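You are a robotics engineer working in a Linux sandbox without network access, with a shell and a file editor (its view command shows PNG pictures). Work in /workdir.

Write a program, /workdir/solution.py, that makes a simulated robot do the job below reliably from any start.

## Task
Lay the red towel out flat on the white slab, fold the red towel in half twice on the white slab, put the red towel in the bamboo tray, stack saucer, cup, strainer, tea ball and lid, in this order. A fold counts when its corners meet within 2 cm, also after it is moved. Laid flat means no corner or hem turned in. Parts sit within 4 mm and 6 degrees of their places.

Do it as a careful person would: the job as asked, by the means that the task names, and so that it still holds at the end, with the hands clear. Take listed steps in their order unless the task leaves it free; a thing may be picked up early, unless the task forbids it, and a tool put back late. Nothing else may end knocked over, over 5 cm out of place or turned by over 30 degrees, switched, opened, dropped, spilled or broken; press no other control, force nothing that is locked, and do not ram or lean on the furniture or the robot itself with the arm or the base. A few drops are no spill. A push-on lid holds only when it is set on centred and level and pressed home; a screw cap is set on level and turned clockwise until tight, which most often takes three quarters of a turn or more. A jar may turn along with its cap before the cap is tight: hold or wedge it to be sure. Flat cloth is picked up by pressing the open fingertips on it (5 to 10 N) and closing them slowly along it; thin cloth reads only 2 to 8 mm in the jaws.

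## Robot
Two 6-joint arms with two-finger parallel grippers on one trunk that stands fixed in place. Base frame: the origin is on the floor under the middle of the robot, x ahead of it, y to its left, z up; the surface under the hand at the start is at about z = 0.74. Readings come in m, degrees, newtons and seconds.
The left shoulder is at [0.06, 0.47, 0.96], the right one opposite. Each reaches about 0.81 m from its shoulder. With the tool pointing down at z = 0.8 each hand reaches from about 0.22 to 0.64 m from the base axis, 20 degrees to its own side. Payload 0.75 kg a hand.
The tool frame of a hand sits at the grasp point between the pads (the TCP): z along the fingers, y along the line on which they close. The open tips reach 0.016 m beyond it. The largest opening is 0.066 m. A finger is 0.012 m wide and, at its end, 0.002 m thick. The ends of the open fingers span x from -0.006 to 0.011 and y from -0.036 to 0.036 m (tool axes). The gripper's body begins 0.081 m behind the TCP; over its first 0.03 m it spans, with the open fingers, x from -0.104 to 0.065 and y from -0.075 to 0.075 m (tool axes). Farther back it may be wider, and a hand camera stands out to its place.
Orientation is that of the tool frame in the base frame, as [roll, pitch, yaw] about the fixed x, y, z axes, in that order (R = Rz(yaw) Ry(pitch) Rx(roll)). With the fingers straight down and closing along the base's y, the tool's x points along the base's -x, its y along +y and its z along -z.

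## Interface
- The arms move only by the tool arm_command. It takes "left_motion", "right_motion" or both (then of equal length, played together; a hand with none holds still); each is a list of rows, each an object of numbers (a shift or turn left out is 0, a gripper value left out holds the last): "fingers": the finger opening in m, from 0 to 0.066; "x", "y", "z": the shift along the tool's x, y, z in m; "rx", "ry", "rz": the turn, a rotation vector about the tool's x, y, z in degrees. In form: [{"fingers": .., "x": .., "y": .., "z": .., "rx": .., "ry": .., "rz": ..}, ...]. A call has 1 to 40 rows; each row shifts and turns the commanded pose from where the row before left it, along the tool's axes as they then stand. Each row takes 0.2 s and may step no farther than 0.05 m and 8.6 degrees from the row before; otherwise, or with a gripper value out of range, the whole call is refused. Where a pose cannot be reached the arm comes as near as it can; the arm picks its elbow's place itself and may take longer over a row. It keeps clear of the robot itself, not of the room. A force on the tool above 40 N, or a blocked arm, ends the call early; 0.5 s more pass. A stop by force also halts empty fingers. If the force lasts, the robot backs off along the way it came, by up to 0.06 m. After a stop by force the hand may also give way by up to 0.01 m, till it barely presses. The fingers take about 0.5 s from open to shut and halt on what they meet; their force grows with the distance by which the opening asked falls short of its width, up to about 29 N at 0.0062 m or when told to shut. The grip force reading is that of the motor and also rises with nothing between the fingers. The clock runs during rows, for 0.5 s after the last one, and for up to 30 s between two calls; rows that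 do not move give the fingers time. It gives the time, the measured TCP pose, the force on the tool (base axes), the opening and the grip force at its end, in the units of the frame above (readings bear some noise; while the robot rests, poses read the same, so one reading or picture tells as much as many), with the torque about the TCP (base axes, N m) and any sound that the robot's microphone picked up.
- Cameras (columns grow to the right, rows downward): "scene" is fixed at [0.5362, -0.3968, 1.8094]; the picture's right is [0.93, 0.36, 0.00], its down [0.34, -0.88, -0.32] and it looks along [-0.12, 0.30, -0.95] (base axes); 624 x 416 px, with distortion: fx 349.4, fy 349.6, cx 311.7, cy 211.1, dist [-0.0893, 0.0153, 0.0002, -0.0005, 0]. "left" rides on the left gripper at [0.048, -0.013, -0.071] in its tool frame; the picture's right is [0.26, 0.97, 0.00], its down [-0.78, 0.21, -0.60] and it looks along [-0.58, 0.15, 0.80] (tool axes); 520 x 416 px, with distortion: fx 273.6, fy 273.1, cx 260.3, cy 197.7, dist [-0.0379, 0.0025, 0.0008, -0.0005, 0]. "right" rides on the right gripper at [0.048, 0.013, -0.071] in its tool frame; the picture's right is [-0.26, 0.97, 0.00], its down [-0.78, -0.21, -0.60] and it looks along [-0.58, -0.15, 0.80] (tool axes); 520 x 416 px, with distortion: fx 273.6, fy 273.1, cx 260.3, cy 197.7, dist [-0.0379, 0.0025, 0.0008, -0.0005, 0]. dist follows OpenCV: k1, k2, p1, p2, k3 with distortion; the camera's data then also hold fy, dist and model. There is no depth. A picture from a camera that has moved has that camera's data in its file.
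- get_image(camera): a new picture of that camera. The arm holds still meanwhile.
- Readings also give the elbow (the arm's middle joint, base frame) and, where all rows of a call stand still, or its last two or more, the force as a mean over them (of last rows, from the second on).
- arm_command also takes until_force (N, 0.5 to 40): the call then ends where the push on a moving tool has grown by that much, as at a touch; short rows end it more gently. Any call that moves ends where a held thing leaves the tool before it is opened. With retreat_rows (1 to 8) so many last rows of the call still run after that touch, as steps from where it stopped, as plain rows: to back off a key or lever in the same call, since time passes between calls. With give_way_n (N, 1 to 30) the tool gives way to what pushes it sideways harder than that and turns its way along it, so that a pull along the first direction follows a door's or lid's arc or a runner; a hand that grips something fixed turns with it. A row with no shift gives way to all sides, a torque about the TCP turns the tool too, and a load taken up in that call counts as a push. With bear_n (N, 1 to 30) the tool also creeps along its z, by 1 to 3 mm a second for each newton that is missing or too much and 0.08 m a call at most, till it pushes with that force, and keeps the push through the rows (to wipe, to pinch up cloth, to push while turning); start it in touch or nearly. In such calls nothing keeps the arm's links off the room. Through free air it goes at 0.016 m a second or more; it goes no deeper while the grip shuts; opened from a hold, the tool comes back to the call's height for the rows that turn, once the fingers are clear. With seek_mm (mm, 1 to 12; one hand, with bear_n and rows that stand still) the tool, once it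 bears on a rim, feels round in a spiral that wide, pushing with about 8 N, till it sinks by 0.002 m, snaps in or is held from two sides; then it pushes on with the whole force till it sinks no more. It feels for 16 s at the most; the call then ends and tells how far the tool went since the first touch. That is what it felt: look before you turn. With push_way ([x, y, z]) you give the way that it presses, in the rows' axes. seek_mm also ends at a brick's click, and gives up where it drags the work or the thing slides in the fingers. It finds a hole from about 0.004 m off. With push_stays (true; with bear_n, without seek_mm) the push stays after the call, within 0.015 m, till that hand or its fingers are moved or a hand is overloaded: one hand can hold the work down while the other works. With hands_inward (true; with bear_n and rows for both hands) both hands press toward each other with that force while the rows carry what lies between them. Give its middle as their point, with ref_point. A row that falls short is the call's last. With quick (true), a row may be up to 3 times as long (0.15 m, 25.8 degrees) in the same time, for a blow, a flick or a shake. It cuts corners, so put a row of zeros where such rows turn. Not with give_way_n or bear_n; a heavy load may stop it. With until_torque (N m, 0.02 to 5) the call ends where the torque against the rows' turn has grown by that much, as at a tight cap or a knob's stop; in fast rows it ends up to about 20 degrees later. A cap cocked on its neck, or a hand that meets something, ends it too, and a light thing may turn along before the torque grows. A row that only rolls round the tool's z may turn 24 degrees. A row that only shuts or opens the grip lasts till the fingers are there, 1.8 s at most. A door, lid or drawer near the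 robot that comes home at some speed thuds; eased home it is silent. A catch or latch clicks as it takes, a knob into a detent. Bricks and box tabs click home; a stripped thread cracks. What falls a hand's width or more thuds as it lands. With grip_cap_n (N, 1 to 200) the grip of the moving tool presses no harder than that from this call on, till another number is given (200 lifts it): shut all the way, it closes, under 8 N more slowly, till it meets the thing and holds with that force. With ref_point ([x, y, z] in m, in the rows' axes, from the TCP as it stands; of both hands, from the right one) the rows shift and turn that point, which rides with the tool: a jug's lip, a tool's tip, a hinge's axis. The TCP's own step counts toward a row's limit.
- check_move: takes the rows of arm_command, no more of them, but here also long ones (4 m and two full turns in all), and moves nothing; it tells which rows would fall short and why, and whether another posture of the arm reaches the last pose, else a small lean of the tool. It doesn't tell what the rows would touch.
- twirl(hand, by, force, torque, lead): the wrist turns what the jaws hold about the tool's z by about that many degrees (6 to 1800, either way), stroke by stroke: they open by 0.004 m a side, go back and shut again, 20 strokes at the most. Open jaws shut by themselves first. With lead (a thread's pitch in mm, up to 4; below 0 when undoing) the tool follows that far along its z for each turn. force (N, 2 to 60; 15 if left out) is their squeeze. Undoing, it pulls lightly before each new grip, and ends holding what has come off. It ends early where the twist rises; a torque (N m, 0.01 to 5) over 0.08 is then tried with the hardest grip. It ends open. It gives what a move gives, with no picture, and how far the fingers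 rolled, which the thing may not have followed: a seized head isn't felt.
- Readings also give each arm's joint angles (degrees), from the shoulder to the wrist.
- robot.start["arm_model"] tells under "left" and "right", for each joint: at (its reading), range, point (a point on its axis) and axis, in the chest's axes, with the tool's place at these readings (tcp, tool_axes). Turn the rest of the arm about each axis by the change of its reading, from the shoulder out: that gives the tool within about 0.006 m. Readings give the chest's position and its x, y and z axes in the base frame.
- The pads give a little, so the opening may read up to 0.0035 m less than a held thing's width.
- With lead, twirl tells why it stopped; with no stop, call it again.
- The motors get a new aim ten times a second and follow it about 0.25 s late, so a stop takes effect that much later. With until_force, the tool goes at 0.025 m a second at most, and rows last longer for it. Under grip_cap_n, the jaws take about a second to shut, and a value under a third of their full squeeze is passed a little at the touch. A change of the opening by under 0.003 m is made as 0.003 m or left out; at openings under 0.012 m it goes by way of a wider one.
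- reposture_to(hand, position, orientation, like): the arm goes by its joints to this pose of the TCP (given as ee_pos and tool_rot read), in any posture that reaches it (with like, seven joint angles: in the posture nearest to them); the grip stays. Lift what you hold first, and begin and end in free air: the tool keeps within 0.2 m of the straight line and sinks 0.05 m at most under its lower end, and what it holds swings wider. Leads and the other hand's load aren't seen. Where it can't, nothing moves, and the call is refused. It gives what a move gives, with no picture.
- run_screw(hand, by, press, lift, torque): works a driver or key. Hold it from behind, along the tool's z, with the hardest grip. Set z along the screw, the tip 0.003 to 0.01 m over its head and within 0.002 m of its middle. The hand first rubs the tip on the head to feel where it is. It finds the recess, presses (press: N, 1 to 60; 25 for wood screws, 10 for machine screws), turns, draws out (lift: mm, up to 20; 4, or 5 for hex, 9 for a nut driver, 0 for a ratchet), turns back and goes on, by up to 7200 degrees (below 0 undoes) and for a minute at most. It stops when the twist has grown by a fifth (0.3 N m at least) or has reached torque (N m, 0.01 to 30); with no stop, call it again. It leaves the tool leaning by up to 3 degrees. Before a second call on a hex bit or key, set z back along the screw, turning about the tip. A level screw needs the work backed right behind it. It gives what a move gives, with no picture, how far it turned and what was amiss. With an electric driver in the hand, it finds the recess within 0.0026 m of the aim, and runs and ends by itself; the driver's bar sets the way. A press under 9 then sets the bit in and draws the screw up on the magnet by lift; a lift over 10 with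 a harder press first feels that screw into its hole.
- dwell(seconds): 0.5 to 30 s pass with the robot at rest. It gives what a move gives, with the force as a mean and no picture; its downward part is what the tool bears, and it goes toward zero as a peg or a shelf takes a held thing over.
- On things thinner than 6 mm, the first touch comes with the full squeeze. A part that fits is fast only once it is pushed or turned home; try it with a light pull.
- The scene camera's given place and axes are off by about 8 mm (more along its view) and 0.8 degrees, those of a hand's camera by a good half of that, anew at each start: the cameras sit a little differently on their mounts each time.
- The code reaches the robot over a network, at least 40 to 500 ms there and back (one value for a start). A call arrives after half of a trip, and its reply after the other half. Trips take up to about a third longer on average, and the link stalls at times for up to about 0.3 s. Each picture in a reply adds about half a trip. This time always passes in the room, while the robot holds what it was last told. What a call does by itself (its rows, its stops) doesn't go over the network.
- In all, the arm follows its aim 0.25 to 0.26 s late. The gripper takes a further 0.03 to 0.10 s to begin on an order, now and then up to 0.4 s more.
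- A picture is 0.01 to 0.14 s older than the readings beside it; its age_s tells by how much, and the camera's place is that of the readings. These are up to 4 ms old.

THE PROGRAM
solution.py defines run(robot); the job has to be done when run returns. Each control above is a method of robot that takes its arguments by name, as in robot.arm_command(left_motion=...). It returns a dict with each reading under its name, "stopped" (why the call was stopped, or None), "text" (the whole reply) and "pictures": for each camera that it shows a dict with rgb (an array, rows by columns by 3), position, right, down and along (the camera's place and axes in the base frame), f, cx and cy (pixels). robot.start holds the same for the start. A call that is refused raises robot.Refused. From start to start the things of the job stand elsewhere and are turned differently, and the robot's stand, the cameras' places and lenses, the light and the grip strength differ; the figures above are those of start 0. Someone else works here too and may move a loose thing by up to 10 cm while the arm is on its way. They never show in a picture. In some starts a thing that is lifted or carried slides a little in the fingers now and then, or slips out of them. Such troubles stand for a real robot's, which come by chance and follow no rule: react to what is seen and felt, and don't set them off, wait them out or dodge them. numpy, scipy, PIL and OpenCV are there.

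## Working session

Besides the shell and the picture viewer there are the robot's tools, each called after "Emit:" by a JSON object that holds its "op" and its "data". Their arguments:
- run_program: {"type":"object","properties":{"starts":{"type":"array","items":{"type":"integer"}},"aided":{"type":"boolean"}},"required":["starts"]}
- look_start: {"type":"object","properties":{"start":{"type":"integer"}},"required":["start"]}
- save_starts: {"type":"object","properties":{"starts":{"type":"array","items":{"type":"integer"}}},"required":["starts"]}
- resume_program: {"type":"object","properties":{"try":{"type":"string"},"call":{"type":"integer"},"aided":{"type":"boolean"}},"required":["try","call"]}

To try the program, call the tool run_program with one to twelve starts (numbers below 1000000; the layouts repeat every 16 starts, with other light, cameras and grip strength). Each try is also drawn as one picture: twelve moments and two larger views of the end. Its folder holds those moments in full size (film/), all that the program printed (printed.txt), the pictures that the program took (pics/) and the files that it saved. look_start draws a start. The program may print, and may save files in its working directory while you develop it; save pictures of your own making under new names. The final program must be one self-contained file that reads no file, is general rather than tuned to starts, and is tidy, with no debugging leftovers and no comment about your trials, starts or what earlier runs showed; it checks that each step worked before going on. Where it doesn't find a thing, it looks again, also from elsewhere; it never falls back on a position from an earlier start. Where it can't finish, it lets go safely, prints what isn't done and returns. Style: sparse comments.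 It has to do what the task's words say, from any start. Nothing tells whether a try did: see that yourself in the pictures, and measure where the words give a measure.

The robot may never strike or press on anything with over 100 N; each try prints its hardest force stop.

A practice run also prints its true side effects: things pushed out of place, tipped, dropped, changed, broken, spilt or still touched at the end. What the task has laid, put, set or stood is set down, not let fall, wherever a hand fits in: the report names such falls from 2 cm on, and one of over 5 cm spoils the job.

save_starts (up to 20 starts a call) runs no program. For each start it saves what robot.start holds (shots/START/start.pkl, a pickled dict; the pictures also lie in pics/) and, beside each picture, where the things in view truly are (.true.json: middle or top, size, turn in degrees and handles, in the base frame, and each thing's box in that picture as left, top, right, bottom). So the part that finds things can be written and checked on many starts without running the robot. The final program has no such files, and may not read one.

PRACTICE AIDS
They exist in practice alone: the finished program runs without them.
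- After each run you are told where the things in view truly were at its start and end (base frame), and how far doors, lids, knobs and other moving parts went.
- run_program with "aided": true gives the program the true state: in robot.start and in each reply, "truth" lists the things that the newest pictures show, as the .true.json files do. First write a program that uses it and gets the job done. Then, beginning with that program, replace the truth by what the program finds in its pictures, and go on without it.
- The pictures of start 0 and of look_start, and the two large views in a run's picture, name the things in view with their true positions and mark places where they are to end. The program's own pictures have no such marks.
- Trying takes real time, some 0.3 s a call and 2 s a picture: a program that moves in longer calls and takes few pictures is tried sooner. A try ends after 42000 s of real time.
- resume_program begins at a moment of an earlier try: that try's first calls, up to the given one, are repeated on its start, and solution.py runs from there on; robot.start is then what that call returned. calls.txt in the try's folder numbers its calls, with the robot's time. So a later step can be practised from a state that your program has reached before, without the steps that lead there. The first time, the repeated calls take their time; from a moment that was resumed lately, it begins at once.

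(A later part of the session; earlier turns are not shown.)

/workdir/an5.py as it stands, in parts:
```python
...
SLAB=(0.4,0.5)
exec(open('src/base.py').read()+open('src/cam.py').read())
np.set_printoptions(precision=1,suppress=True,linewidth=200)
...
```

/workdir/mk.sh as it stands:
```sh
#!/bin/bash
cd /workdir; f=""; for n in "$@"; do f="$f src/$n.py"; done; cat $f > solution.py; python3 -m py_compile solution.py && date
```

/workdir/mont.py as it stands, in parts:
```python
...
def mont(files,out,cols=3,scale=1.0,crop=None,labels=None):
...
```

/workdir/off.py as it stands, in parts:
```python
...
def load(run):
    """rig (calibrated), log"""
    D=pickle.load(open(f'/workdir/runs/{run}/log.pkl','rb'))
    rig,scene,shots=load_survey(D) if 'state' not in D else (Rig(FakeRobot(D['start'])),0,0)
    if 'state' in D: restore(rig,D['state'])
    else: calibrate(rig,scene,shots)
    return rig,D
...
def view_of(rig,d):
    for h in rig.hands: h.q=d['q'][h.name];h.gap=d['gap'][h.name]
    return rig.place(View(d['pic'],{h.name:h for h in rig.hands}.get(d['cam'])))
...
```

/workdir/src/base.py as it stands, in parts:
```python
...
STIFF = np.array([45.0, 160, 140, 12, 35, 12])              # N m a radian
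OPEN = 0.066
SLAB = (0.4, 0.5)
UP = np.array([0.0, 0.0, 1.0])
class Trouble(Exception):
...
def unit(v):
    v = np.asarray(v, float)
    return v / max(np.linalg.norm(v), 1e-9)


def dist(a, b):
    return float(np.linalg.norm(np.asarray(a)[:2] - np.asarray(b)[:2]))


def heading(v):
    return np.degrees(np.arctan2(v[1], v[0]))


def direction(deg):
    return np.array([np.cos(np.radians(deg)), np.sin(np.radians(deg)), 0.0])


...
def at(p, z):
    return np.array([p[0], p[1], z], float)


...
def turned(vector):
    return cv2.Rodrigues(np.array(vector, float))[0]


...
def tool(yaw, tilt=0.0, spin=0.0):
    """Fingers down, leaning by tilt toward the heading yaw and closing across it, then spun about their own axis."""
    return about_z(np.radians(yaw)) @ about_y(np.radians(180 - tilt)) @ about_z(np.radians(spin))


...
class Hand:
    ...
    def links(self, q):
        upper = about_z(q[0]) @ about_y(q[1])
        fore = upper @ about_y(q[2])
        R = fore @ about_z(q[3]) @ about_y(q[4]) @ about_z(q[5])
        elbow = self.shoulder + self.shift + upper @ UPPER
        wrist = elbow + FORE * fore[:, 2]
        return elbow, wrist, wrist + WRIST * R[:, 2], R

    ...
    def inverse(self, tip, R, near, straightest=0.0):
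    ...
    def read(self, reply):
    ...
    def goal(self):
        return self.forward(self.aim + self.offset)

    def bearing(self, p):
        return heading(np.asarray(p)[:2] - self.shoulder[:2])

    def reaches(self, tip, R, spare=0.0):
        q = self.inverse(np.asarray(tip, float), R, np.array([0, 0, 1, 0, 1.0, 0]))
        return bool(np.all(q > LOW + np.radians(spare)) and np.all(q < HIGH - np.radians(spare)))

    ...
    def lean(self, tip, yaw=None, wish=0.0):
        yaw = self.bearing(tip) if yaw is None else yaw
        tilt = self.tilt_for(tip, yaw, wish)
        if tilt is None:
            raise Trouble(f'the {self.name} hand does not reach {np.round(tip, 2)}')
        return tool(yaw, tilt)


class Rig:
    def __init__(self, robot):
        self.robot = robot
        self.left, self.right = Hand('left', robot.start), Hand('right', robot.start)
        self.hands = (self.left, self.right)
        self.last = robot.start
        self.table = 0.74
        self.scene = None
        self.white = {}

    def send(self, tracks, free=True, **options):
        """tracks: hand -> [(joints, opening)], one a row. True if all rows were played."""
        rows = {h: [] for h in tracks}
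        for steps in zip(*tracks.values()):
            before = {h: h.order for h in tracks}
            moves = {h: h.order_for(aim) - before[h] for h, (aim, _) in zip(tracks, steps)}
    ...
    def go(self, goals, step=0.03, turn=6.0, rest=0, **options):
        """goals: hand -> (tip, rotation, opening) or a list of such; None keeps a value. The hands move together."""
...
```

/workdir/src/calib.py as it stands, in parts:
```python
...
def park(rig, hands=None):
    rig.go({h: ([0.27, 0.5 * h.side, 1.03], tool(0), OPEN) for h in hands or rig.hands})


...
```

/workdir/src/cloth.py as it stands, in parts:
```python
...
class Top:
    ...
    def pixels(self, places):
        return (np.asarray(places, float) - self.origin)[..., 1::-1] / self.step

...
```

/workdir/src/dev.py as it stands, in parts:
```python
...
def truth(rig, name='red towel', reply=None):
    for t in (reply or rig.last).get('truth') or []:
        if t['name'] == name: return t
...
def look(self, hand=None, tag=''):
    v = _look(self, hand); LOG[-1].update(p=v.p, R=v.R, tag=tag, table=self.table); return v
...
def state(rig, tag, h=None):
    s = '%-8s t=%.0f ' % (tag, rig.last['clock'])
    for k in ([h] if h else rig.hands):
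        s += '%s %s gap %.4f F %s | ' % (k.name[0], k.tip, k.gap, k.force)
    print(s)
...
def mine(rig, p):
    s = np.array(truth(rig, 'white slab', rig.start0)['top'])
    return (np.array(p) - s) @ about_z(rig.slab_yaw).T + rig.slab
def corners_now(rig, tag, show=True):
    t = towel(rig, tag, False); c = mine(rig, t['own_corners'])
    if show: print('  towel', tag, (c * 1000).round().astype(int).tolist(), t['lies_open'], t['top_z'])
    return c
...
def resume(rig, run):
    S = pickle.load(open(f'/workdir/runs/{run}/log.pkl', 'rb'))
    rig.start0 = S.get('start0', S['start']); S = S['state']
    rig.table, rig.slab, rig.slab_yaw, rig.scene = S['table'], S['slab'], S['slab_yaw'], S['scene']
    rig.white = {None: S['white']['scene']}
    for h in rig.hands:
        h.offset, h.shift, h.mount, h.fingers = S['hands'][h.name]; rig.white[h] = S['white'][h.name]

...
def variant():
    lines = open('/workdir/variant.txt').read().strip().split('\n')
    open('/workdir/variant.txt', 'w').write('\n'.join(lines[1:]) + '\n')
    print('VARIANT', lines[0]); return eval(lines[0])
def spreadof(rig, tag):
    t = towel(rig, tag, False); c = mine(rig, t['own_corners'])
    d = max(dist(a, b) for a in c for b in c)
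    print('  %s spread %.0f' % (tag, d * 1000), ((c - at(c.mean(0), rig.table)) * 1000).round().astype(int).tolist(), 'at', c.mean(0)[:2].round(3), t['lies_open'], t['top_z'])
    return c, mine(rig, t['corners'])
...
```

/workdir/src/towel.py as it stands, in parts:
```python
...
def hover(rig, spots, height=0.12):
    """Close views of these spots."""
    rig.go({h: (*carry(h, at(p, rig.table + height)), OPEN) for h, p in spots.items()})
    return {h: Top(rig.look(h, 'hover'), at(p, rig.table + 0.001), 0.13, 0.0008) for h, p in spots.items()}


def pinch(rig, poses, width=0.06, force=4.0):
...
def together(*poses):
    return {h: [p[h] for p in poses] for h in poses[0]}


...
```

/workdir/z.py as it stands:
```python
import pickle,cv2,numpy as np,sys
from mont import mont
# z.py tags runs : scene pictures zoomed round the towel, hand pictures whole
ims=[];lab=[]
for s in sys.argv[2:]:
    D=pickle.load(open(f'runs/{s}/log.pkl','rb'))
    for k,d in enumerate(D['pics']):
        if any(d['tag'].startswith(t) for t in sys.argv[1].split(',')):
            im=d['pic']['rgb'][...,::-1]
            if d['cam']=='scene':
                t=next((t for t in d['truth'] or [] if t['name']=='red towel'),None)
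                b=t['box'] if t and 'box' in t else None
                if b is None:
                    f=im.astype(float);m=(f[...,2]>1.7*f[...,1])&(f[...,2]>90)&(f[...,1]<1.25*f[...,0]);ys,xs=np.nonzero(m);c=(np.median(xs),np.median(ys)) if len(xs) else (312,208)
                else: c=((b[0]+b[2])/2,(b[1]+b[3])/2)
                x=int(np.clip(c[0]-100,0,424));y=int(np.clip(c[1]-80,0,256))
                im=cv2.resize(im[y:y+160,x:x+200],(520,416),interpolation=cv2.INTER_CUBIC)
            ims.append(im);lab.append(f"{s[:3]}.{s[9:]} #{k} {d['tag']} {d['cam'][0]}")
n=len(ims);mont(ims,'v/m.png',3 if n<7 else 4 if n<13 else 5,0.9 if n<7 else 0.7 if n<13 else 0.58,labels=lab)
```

View /workdir/v/m.png

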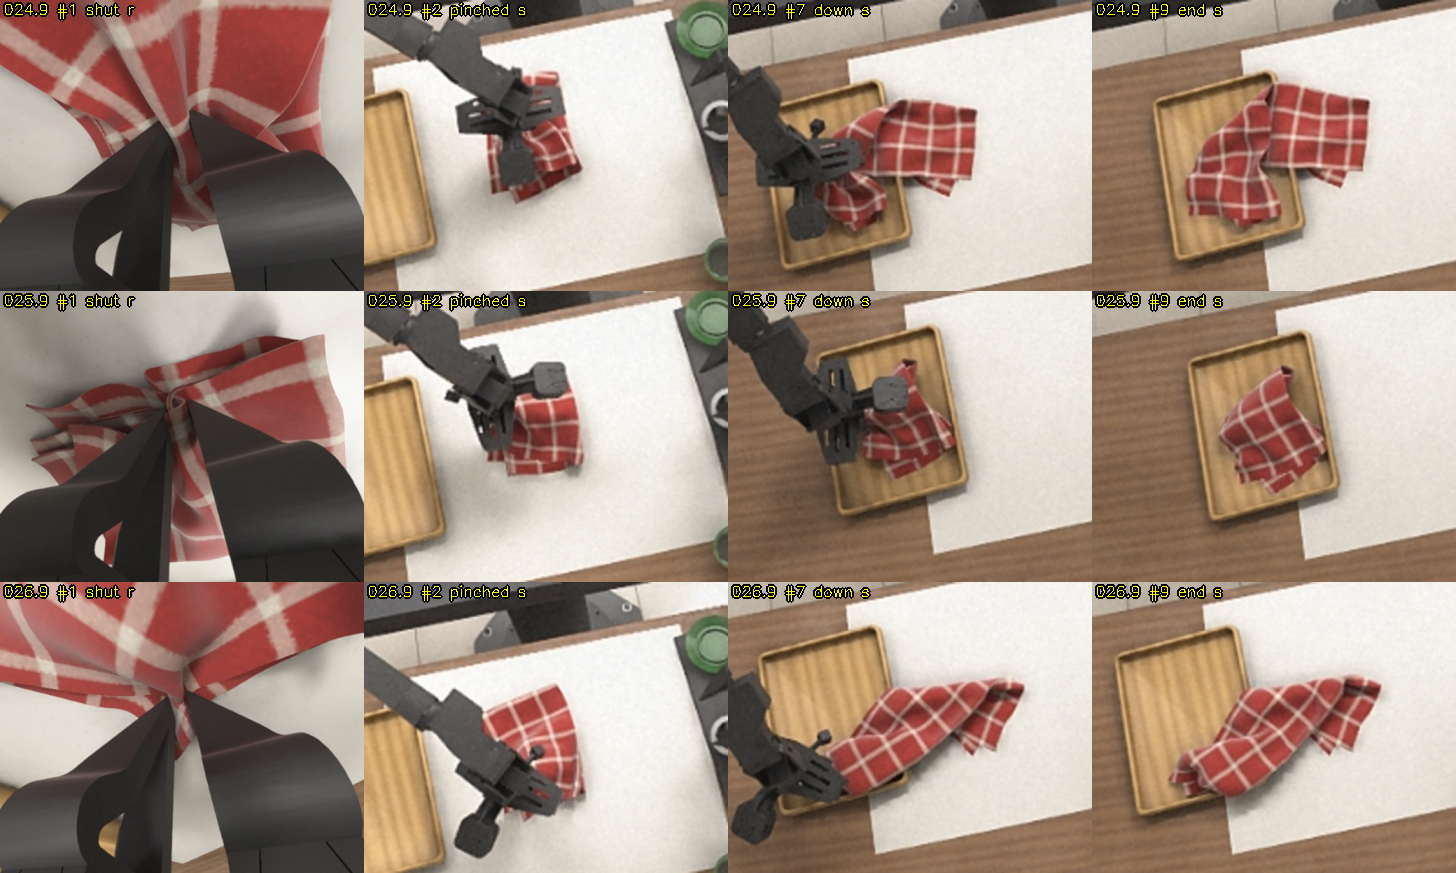

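```bash
cd /workdir
cat > src/e9.py <<'EOF'

def job(rig):
    L, R = rig.hands
    resume(rig, '023_start9')
    rig.go({L: ([0.36, 0.22, 1.0], tool(-90, 55)), R: ([0.38, -0.2, 0.86], tool(0), 0.066)})
    for yaw in (0, 90, 180, 135):
        rig.go({R: ([0.38, -0.06, 0.9], tool(yaw))}, rest=2)
        rig.look(L, 'g'); rig.look(None, 'g')
EOF
./mk.sh base cam calib cloth dev towel e9
```

```text
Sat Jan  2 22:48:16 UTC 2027
```

Emit:
{"op": "resume_program", "data": {"try": "023_start9", "call": 176, "aided": true}}

```text
start 9: the program ran to its end; ended at 326 s after 13 calls; force stops 0; side effects: none; picture: runs/027_start9/film.png
truly, at the start (base frame, m): red towel middle [0.563, 0.052, 0.76], its own corners [[0.603, 0.163, 0.741], [0.512, 0.047, 0.741], [0.54, -0.07, 0.741], [0.663, 0.089, 0.741]], 22% lying open; white slab top [0.448, -0.02, 0.74], turned -90.0 degrees; towel tray top [0.435, -0.298, 0.746], turned -84.0 degrees; green saucer middle [0.303, 0.278, 0.757], turned -137.0 degrees; green tea cup middle [0.668, 0.216, 0.773], turned -141.0 degrees; tea strainer middle [0.464, 0.261, 0.771], turned 169.0 degrees; pressed tea ball middle [0.53, 0.27, 0.762], turned -87.0 degrees; green cup lid middle [0.551, 0.357, 0.766], turned -88.0 degrees; bamboo tray middle [0.435, -0.298, 0.751], turned -84.0 degrees
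truly, at the end (base frame, m): red towel middle [0.409, -0.035, 0.747], its own corners [[0.492, -0.109, 0.742], [0.502, -0.087, 0.758], [0.512, -0.067, 0.749], [0.516, -0.075, 0.741]], 27% lying open; white slab top [0.448, -0.02, 0.74], turned -90.0 degrees; towel tray top [0.432, -0.307, 0.746], turned -86.0 degrees; green saucer middle [0.303, 0.278, 0.757], turned -137.0 degrees; green tea cup middle [0.668, 0.216, 0.773], turned -141.0 degrees; tea strainer middle [0.464, 0.261, 0.771], turned 169.0 degrees; pressed tea ball middle [0.53, 0.27, 0.762], turned -87.0 degrees; green cup lid middle [0.551, 0.357, 0.766], turned -88.0 degrees; tea board middle [0.415, 0.309, 0.747], turned -86.0 degrees; bamboo tray middle [0.432, -0.307, 0.751], turned -86.0 degrees
```

```bash
cd /workdir && cat > g.py <<'EOF'
from off import *
import itertools
rig,D=load('027_start9')
BOX=[((-0.03,0.03),(-0.075,0.075),(-0.125,-0.081)),((-0.104,-0.03),(-0.032,0.032),(-0.14,-0.081)),((0.033,0.066),(-0.003,0.029),(-0.1,-0.06))]
ims=[]
for d in D['pics']:
    v=view_of(rig,d);h=rig.right;_,_,tcp,R=h.links(h.q+h.offset)
    c=v.pixels(tcp+R@[0,0,-0.09]);w=130 if d['cam']!='scene' else 55;S=390/(2*w)
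    M=np.array([[S,0,-S*(c[0]-w)],[0,S,-S*(c[1]-w)]])
    im=cv2.warpAffine(np.clip((v.rgb[...,::-1]/255.)**0.6*255,0,255).astype(np.uint8),M,(390,390),flags=cv2.INTER_CUBIC)
    for b,col in zip(BOX,[(0,255,0),(0,0,255),(255,0,0)]):
        P=np.array(list(itertools.product(*b)));q=(v.pixels(tcp+P@R.T)-(c-w))*S
        for i in range(8):
            for k in (1,2,4):
                if not i&k: cv2.line(im,tuple(q[i].astype(int)),tuple(q[i|k].astype(int)),col,1)
    ims.append(im if d['cam']=='scene' else im[::-1,::-1].copy())
mont(ims[::2]+ims[1::2],'v/m.png',4)
EOF
python3 g.py
```

```text
(no output)
```

View /workdir/v/m.png

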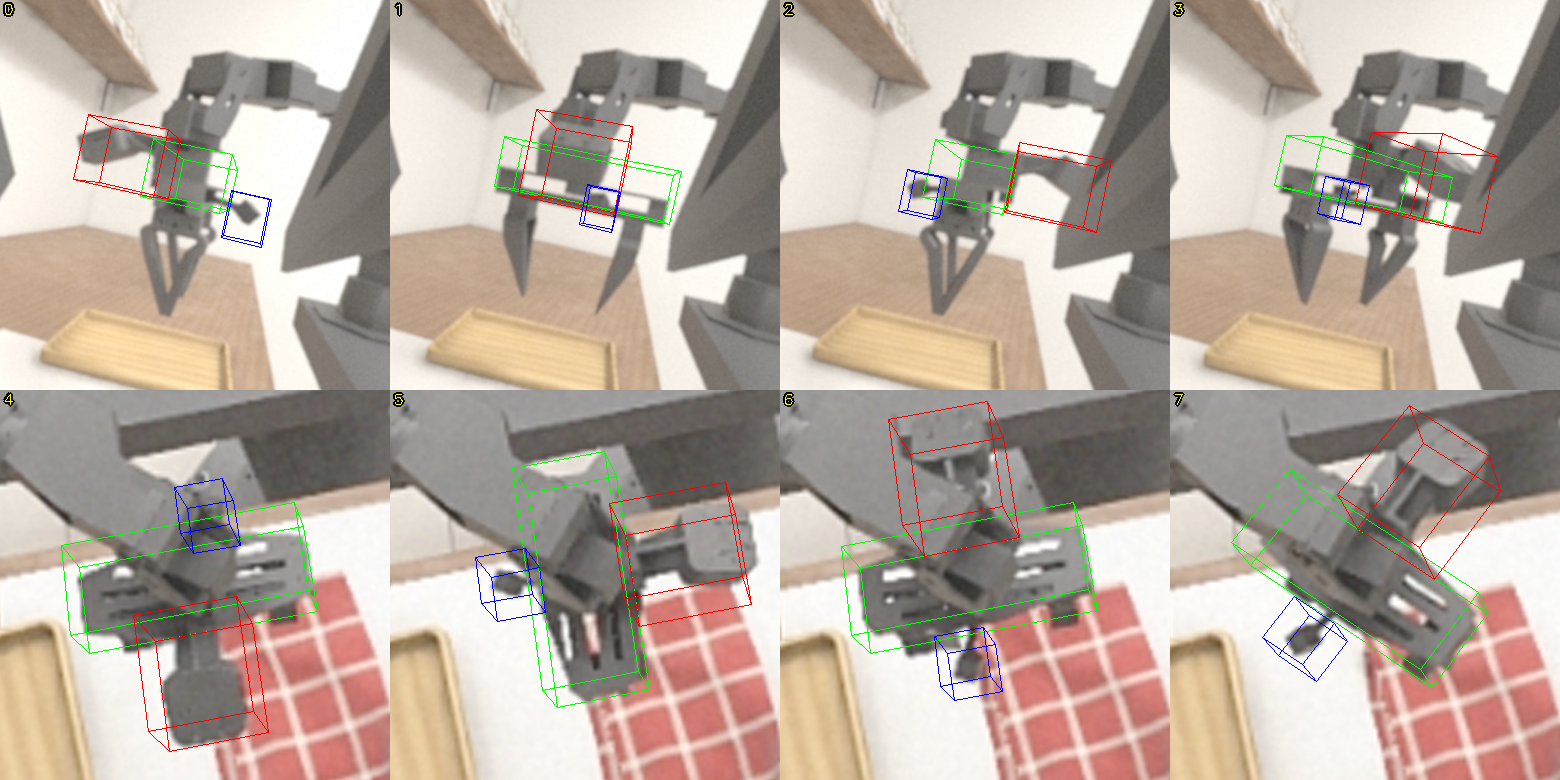

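```bash
cd /workdir && python3 - <<'EOF'
s=open('src/base.py').read()
s=s.replace('''        return tool(yaw, tilt)

''','''        return tool(yaw, tilt)

    def ease(self, tip, R):
        """R, leant toward or away from the shoulder by as little as the reach needs."""
        axis = np.cross(direction(self.bearing(tip)), UP)
        for tilt in sorted(np.radians(np.arange(-40.0, 80.0, 2)), key=abs):
            if self.reaches(tip, turned(tilt * axis) @ R, 3):
                return turned(tilt * axis) @ R
        raise Trouble(f'the {self.name} hand does not reach {np.round(tip, 2)}')

    def balls(self, tip, R, gap=OPEN):
        """Centres and radii of balls that fill the hand and the forearm."""
        fingers = [(x, s * (gap / 2 + y), z, r) for s in (-1, 1) for x, y, z, r in FINGER_BALLS]
        own = np.array(BODY_BALLS + fingers + [(0.05, -0.013 * self.side, -0.073, 0.017)])
        elbow, wrist, tcp, _ = self.links(self.inverse(np.asarray(tip, float), R, np.array([0, 0, 1, 0, 1.0, 0])))
        return np.r_[tcp + own[:, :3] @ R.T, np.linspace(wrist, elbow, 7)], np.r_[own[:, 3], [0.035] * 7]

''',1)
s=s.replace('''OPEN = 0.066
''','''BODY_BALLS = [(x, y, -0.089, 0.017) for x in (-0.014, 0.014) for y in (-0.06, -0.03, 0, 0.03, 0.06)] + \\
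             [(-0.085, 0, -0.115, 0.031), (-0.045, 0, -0.125, 0.02), (0, 0, -0.125, 0.032), (0, 0, -0.16, 0.032)]
FINGER_BALLS = [(0.003, 0.001, 0.011, 0.006), (0.002, 0.005, -0.004, 0.011), (0.001, 0.008, -0.027, 0.018), (0, 0.008, -0.055, 0.027)]
OPEN = 0.066
''',1)
s=s.replace('''class Rig:''','''def space(a, b):
    """Least distance between two sets of balls."""
    return float((np.linalg.norm(a[0][:, None] - b[0], axis=2) - a[1][:, None] - b[1]).min())


class Rig:''',1)
open('src/base.py','w').write(s)
EOF
cat >> src/dev.py <<'EOF'
def audit(rig, path, gap=0.01):
    L, R = rig.hands
    print('  audit', [('' if all(h.reaches(*p[h][:2], 1) for h in p) else 'X', round(space(*(h.balls(*p[h][:2], gap) for h in rig.hands)) * 1000),
          round(min((b[0][:, 2] - b[1])[:14].min() - rig.table for b in (h.balls(*p[h][:2], gap) for h in rig.hands)) * 1000)) for p in path])
    return together(*path)
EOF
cat > src/e11.py <<'EOF'

def job(rig):
    L, R = rig.hands
    resume(rig, '019_start9'); z = rig.table
    c = corners_now(rig, 'begin')
    mid = {L: (c[1] + c[2]) / 2, R: (c[0] + c[3]) / 2}
    P = {h: (at(m - [0, h.side * 0.016, 0], rig.table), tool(-90 * h.side)) for h, m in mid.items()}
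    rig.go({h: (p + 0.12 * UP, Rt, OPEN) for h, (p, Rt) in P.items()})
    if not pinch(rig, P, width=0.06, force=5): return
    w = dist(L.tip, R.tip) + 0.002; C0 = (L.tip + R.tip) / 2
    def pair(C, yaw, height, tilt):
        v, s = direction(yaw), direction(yaw + 90)
        T = turned(np.radians(tilt) * np.cross(v, UP))
        return {h: (p, h.ease(p, T @ tool(yaw - 90 * h.side))) for h in rig.hands for p in [at(C + h.side * w / 2 * s, z + height)]}
    a = 52; v = direction(a); A = np.array([0.285, 0.06, 0]); E = A + 0.195 * direction(a - 90) + 0.02 * v
    path = [pair(C0, 0, 0.16, 0), pair(C0, a / 3, 0.16, 10), pair(E + 0.09 * v, a * 2 / 3, 0.16, 25), pair(E + 0.14 * v, a, 0.16, 40)]
    rig.go(audit(rig, path), step=0.02)
    corners_now(rig, 'hang'); state(rig, 'hang')
    path = [pair(E + 0.14 * v, a, 0.115, 40), pair(E + 0.09 * v, a, 0.085, 40), pair(E + 0.025 * v, a, 0.03, 40), pair(E, a, 0.012, 40)]
    rig.go(audit(rig, path), step=0.015)
    corners_now(rig, 'laid'); state(rig, 'laid')
    rig.go({h: [(None, None, 0.008), (None, None, 0.016), (h.goal[0] - 0.035 * v + 0.004 * UP,), (h.goal[0] - 0.03 * v + 0.07 * UP,)] for h in rig.hands}, step=0.015, free=False)
    c = corners_now(rig, 'x', False)
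    park(rig, [R]); hover(rig, {L: (c[1] + at(A, z)) / 2})
    park(rig)
    corners_now(rig, 'fold'); print(truth(rig, reply=rig.seen)['corners'])
EOF
./mk.sh base cam calib cloth dev towel e11
```

```text
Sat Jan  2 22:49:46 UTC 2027
```

Emit:
{"op": "resume_program", "data": {"try": "019_start9", "call": 131, "aided": true}}

```text
start 9: the program ran to its end; ended at 261 s after 21 calls; force stops 0; side effects: none; picture: runs/028_start9/film.png
truly, at the start (base frame, m): red towel middle [0.563, 0.052, 0.76], its own corners [[0.603, 0.163, 0.741], [0.512, 0.047, 0.741], [0.54, -0.07, 0.741], [0.663, 0.089, 0.741]], 22% lying open; white slab top [0.448, -0.02, 0.74], turned -90.0 degrees; towel tray top [0.435, -0.298, 0.746], turned -84.0 degrees; green saucer middle [0.303, 0.278, 0.757], turned -137.0 degrees; green tea cup middle [0.668, 0.216, 0.773], turned -141.0 degrees; tea strainer middle [0.464, 0.261, 0.771], turned 169.0 degrees; pressed tea ball middle [0.53, 0.27, 0.762], turned -87.0 degrees; green cup lid middle [0.551, 0.357, 0.766], turned -88.0 degrees; bamboo tray middle [0.435, -0.298, 0.751], turned -84.0 degrees
truly, at the end (base frame, m): red towel middle [0.477, -0.003, 0.743], its own corners [[0.674, -0.07, 0.742], [0.363, 0.164, 0.748], [0.341, 0.136, 0.741], [0.628, -0.123, 0.741]], 50% lying open; white slab top [0.448, -0.02, 0.74], turned -90.0 degrees; towel tray top [0.429, -0.31, 0.746], turned -86.0 degrees; green saucer middle [0.303, 0.278, 0.757], turned -137.0 degrees; green tea cup middle [0.668, 0.216, 0.773], turned -141.0 degrees; tea strainer middle [0.464, 0.261, 0.771], turned 169.0 degrees; pressed tea ball middle [0.53, 0.27, 0.762], turned -87.0 degrees; green cup lid middle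 [0.551, 0.357, 0.766], turned -88.0 degrees; tea board middle [0.415, 0.309, 0.747], turned -86.0 degrees; bamboo tray middle [0.429, -0.31, 0.751], turned -86.0 degrees
  towel begin [[553, -186, 740], [551, 201, 747], [287, 207, 740], [284, -179, 740]] 0.96 0.75
  pinch left down [ 2.9 -2.   1.3] shut [ 0.1 -0.3  0.2] gap 0.0029 t 234.4
  pinch right down [1.7 0.9 1.1] shut [1.3 3.1 0.9] gap 0.0075 t 234.4
  audit [('', 119, 248), ('', 119, 236), ('', 119, 213), ('', 116, 165)]
  towel hang [[705, -19, 785], [382, 200, 804], [353, 167, 808], [679, -46, 776]] 0.21 0.918
hang     t=242 l [0.3949 0.1757 0.9008] gap 0.0029 F [-3.2  6.6  0. ] | r [ 0.6759 -0.0406  0.8989] gap 0.0023 F [-8.  -4.4  1.4] | 
  audit [('', 116, 120), ('', 119, 110), ('', 119, 55), ('', 119, 37)]
  towel laid [[675, -64, 740], [357, 164, 747], [336, 135, 740], [629, -118, 740]] 0.49 0.768
laid     t=246 l [0.3129 0.0675 0.7514] gap 0.0029 F [-2.8 11.3  3.3] | r [ 0.5897 -0.156   0.7473] gap 0.0023 F [ 8.5  3.7 -6.6] | 
  towel fold [[675, -64, 741], [361, 167, 747], [340, 139, 740], [629, -118, 740]] 0.5 0.757
[[0.287, 0.057, 0.754], [0.587, -0.176, 0.741], [0.674, -0.07, 0.742], [0.363, 0.164, 0.748]]
```

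```bash
cd /workdir && python3 z.py shut,hang,laid,hover,fold 028_start9
```

```text
(no output)
```

View /workdir/v/m.png

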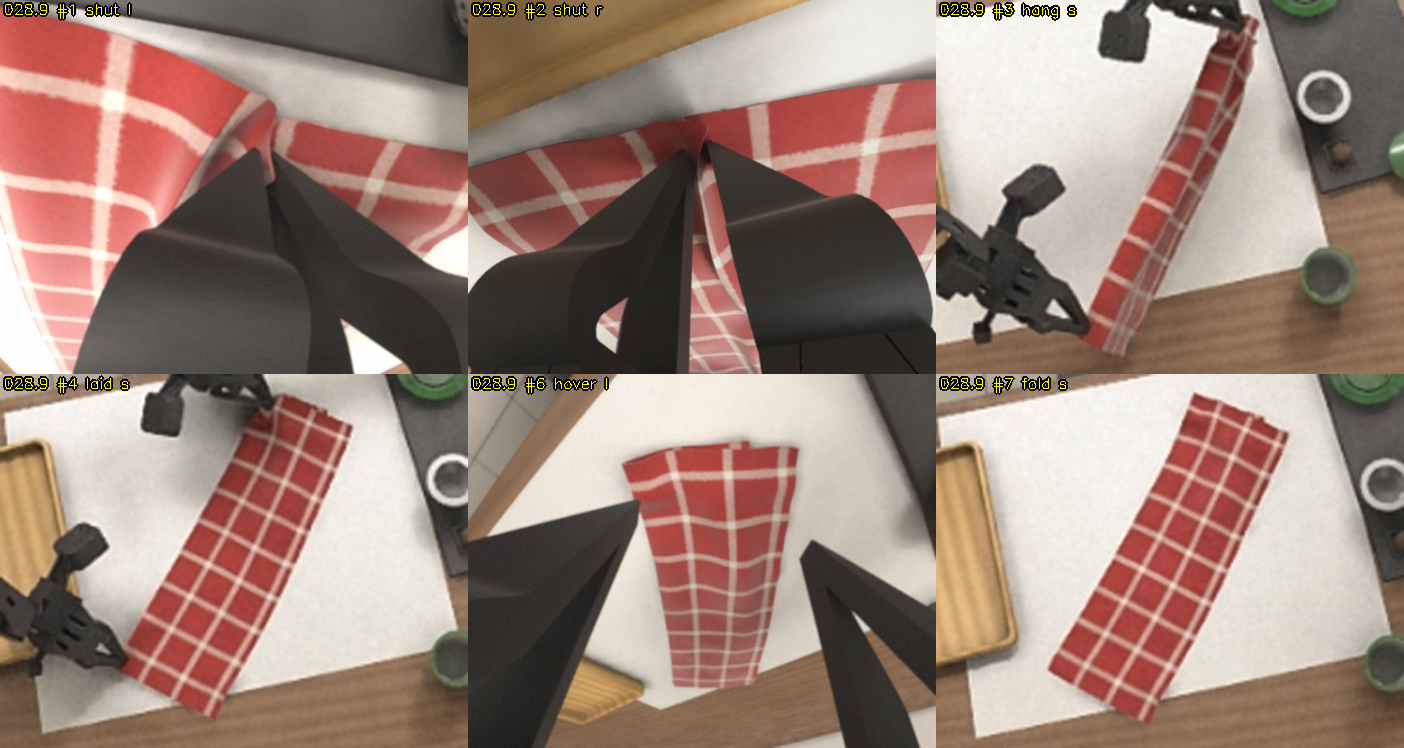

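```bash
cd /workdir && python3 - <<'EOF'
s=open('src/e11.py').read()
s=s.replace('''    path = [pair(C0, 0, 0.16, 0), pair(C0, a / 3''','''    X = lambda x: at([x, C0[1]], 0)
    rig.go(audit(rig, [pair(C0, 0, 0.15, 0), pair(X(0.54), 0, 0.15, 10), pair(X(0.53), 0, 0.12, 20), pair(X(0.47), 0, 0.08, 30), pair(X(0.40), 0, 0.06, 40), pair(X(0.35), 0, 0.06, 40)]), step=0.02)
    corners_now(rig, 'comb')
    path = [pair(X(0.38), 0, 0.16, 40), pair(C0, a / 3''').replace("a / 3, 0.16, 10)","a / 3, 0.16, 40)").replace("0.16, 25)","0.16, 40)")
open('src/e11.py','w').write(s)
EOF
./mk.sh base cam calib cloth dev towel e11
```

```text
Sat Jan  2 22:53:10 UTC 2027
```

Emit:
{"op": "resume_program", "data": {"try": "019_start9", "call": 131, "aided": true}}

```text
start 9: the program ran to its end; ended at 266 s after 22 calls; force stops 0; side effects: none; picture: runs/029_start9/film.png
truly, at the start (base frame, m): red towel middle [0.563, 0.052, 0.76], its own corners [[0.603, 0.163, 0.741], [0.512, 0.047, 0.741], [0.54, -0.07, 0.741], [0.663, 0.089, 0.741]], 22% lying open; white slab top [0.448, -0.02, 0.74], turned -90.0 degrees; towel tray top [0.435, -0.298, 0.746], turned -84.0 degrees; green saucer middle [0.303, 0.278, 0.757], turned -137.0 degrees; green tea cup middle [0.668, 0.216, 0.773], turned -141.0 degrees; tea strainer middle [0.464, 0.261, 0.771], turned 169.0 degrees; pressed tea ball middle [0.53, 0.27, 0.762], turned -87.0 degrees; green cup lid middle [0.551, 0.357, 0.766], turned -88.0 degrees; bamboo tray middle [0.435, -0.298, 0.751], turned -84.0 degrees
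truly, at the end (base frame, m): red towel middle [0.488, -0.004, 0.743], its own corners [[0.682, -0.078, 0.741], [0.378, 0.165, 0.75], [0.372, 0.165, 0.742], [0.658, -0.103, 0.741]], 51% lying open; white slab top [0.448, -0.02, 0.74], turned -90.0 degrees; towel tray top [0.428, -0.31, 0.746], turned -86.0 degrees; green saucer middle [0.303, 0.278, 0.757], turned -137.0 degrees; green tea cup middle [0.668, 0.216, 0.773], turned -141.0 degrees; tea strainer middle [0.464, 0.261, 0.771], turned 169.0 degrees; pressed tea ball middle [0.53, 0.27, 0.762], turned -87.0 degrees; green cup lid middle [0.551, 0.357, 0.766], turned -88.0 degrees; tea board middle [0.415, 0.309, 0.747], turned -86.0 degrees; bamboo tray middle [0.428, -0.31, 0.751], turned -86.0 degrees
  towel begin [[553, -186, 740], [551, 201, 747], [287, 207, 740], [284, -179, 740]] 0.96 0.75
!! call not played 226.6 stopped in row 7 (right hand): the held thing left the tool; the commanded pose is now the measured one []
  pinch left down [-1.3 -1.4  0.6] shut [-3.6 -1.3  0.3] gap 0.0029 t 233.4
  pinch right down [0.8 1.5 1.1] shut [0.4 1.3 0.9] gap 0.0051 t 233.4
  audit [('', 120, 238), ('', 120, 226), ('', 120, 181), ('', 120, 124), ('', 120, 85), ('', 120, 85)]
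  towel comb [[452, -187, 741], [456, 200, 748], [436, 205, 744], [437, -184, 742]] 0.43 0.817
  audit [('', 120, 185), ('', 120, 185), ('', 120, 185), ('', 117, 165)]
  towel hang [[693, -47, 783], [397, 208, 788], [386, 199, 784], [682, -54, 773]] 0.2 0.913
hang     t=247 l [0.3944 0.1765 0.8979] gap 0.0023 F [-3.2  5.3  0. ] | r [ 0.6753 -0.0409  0.892 ] gap 0.0023 F [-14.6  -7.9   0. ] | 
  audit [('', 117, 120), ('', 120, 110), ('', 120, 55), ('', 120, 37)]
  towel laid [[683, -74, 740], [375, 168, 750], [369, 167, 741], [659, -98, 740]] 0.5 0.765
laid     t=251 l [0.3135 0.0668 0.7519] gap 0.0023 F [-3.3 10.2  3. ] | r [ 0.5937 -0.1547  0.7499] gap 0.0023 F [ 9.7  4.  -5.2] | 
  towel fold [[683, -72, 740], [376, 168, 749], [370, 168, 741], [659, -97, 740]] 0.51 0.759
[[0.292, 0.063, 0.753], [0.594, -0.184, 0.741], [0.682, -0.078, 0.741], [0.378, 0.165, 0.75]]
```

```bash
cd /workdir && cat > src/e12.py <<'EOF'

def job(rig):
    L, R = rig.hands
    resume(rig, '029_start9'); z = rig.table; V = variant()
    c = corners_now(rig, 'begin')
    A = mine(rig, [0.292, 0.063, 0.74]); B = at((c[1] + c[2]) / 2, z)
    bite, lean = V.get('bite', 0.02), 28
    def pair(C, yaw, height, w, lean=lean):
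        s = direction(yaw + 90)
        return {h: (p, h.ease(p, tool(yaw - 45 * h.side, lean))) for h in rig.hands for p in [at(C + h.side * w / 2 * s, z + height)]}
    a = heading(B - A) - 90; C0 = (A + B) / 2 + bite * 0.707 * direction(a); w0 = dist(A, B) - bite * 1.414
    P = pair(C0, a, 0.002, w0); audit(rig, [P], 0.06)
    rig.go({h: (p + 0.1 * UP - 0.08 * unit(at(Rt[:, 2], 0)), Rt, OPEN) for h, (p, Rt) in P.items()})
    if not pinch(rig, P, width=V.get('open', 0.056), force=4): return
    w = w0 + V.get('taut', 0.008); y = 0.03
    X = lambda x, h: pair(np.array([x, y, 0]), 0, h, w)
    rig.go(audit(rig, [pair(C0 + 0.04 * direction(a), a, 0.15, w), pair(C0 + 0.04 * direction(a), a, 0.42, w), X(0.26, 0.42)]), step=0.025)
    corners_now(rig, 'hang'); state(rig, 'hang')
    rig.go(audit(rig, [X(0.25, 0.39), X(0.30, 0.35), X(0.40, 0.29), X(0.52, 0.19)]), step=0.02)
    c = corners_now(rig, 'mid')
    tail = at(c[0], z); x = tail[0] + bite * 0.707
    arc = [X(x + 0.18 * (1 - np.sin(t)), 0.175 * np.cos(t)) for t in np.radians([20, 40, 55, 70])]
    rig.go(audit(rig, arc), step=0.02)
    for h in rig.hands: rig.look(h, 'over')
    c = corners_now(rig, 'over'); tail = at(c[0], z)
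    y = tail[1] - 0.135 / 2
    x = tail[0] + bite * 0.707
    rig.go(audit(rig, [X(x - 0.012, 0.03), X(x - 0.012, 0.016), X(x, 0.006)]), step=0.01)
    spreadof(rig, 'down')
    for h in rig.hands: rig.look(h, 'down')
    rig.go({h: [(None, None, 0.015), (None, None, 0.03), (None, None, 0.045), (h.goal[0] + 0.06 * UP,)] for h in rig.hands}, step=0.015, free=False)
    park(rig, [R]); hover(rig, {L: tail + [0.02, -0.04, 0]}); park(rig)
    spreadof(rig, 'end'); print(truth(rig, reply=rig.seen)['corners'])
EOF
printf "dict()\n" > variant.txt; ./mk.sh base cam calib cloth dev towel e12; tail -1 runs/029_start9/calls.txt
```

```text
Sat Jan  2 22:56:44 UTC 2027
153 265.8 s get_image
```

Emit:
{"op": "resume_program", "data": {"try": "029_start9", "call": 153, "aided": true}}

```text
start 9: the program ran to its end; ended at 312 s after 30 calls; force stops 1, the hardest at 40 N; side effects: none; picture: runs/030_start9/film.png
truly, at the start (base frame, m): red towel middle [0.563, 0.052, 0.76], its own corners [[0.603, 0.163, 0.741], [0.512, 0.047, 0.741], [0.54, -0.07, 0.741], [0.663, 0.089, 0.741]], 22% lying open; white slab top [0.448, -0.02, 0.74], turned -90.0 degrees; towel tray top [0.435, -0.298, 0.746], turned -84.0 degrees; green saucer middle [0.303, 0.278, 0.757], turned -137.0 degrees; green tea cup middle [0.668, 0.216, 0.773], turned -141.0 degrees; tea strainer middle [0.464, 0.261, 0.771], turned 169.0 degrees; pressed tea ball middle [0.53, 0.27, 0.762], turned -87.0 degrees; green cup lid middle [0.551, 0.357, 0.766], turned -88.0 degrees; bamboo tray middle [0.435, -0.298, 0.751], turned -84.0 degrees
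truly, at the end (base frame, m): red towel middle [0.418, 0.026, 0.747], its own corners [[0.336, 0.092, 0.742], [0.342, 0.099, 0.749], [0.343, 0.093, 0.747], [0.32, 0.057, 0.741]], 25% lying open; white slab top [0.448, -0.02, 0.74], turned -90.0 degrees; towel tray top [0.428, -0.31, 0.746], turned -86.0 degrees; green saucer middle [0.303, 0.278, 0.757], turned -137.0 degrees; green tea cup middle [0.668, 0.216, 0.773], turned -141.0 degrees; tea strainer middle [0.464, 0.261, 0.771], turned 169.0 degrees; pressed tea ball middle [0.53, 0.27, 0.762], turned -87.0 degrees; green cup lid middle [0.551, 0.357, 0.766], turned -88.0 degrees; tea board middle [0.415, 0.309, 0.747], turned -86.0 degrees; bamboo tray middle [0.428, -0.31, 0.751], turned -86.0 degrees
VARIANT dict()
  towel begin [[683, -72, 740], [376, 168, 749], [370, 168, 741], [659, -97, 740]] 0.51 0.759
  audit [('', 18, 73)]
!! call not played 278.9 stopped in row 8 (left hand): the force on the tool passed its limit at 40 N (the readings are from after the stop); the commanded pose is now the measured one []
  pinch left down [-6.3 -2.8  1.3] shut [-9.8 -3.3  0.5] gap 0.0034 t 281.4
  pinch right down [-1.2  0.   0.5] shut [-1.6 -1.8  0.2] gap 0.0023 t 281.4
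  audit [('', 26, 221), ('', 73, 461), ('', 26, 491)]
  towel hang [[242, 79, 803], [241, 95, 1150], [239, 92, 1155], [242, 65, 798]] 0.05 1.171
hang     t=288 l [0.2541 0.0812 1.1579] gap 0.0034 F [  3.1 -12.6   2.3] | r [ 0.2513 -0.021   1.1582] gap 0.0022 F [ 3.7 18.6  5.2] | 
  audit [('', 26, 461), ('', 26, 421), ('', 26, 361), ('', 26, 261)]
  towel mid [[328, 85, 743], [505, 94, 925], [503, 91, 930], [310, 56, 744]] 0.29 0.944
  audit [('', 26, 235), ('', 26, 205), ('', 26, 171), ('', 26, 130)]
  towel over [[328, 85, 743], [346, 96, 799], [345, 94, 805], [310, 56, 744]] 0.25 0.824
  audit [('', 22, 101), ('', 18, 87), ('', 18, 77)]
  down spread 34 [[5, 9, 1], [3, 6, 4], [2, 4, 10], [-11, -20, 1]] at [0.325 0.076] 0.25 0.773
  end spread 47 [[1, 7, 2], [7, 14, 9], [8, 8, 7], [-15, -28, 1]] at [0.334 0.088] 0.25 0.778
[[0.342, 0.099, 0.749], [0.347, -0.058, 0.752], [0.521, -0.039, 0.743], [0.518, 0.098, 0.743]]
```

```bash
cd /workdir && python3 z.py shut,hang,mid,over,down,hover,end 030_start9
```

```text
(no output)
```

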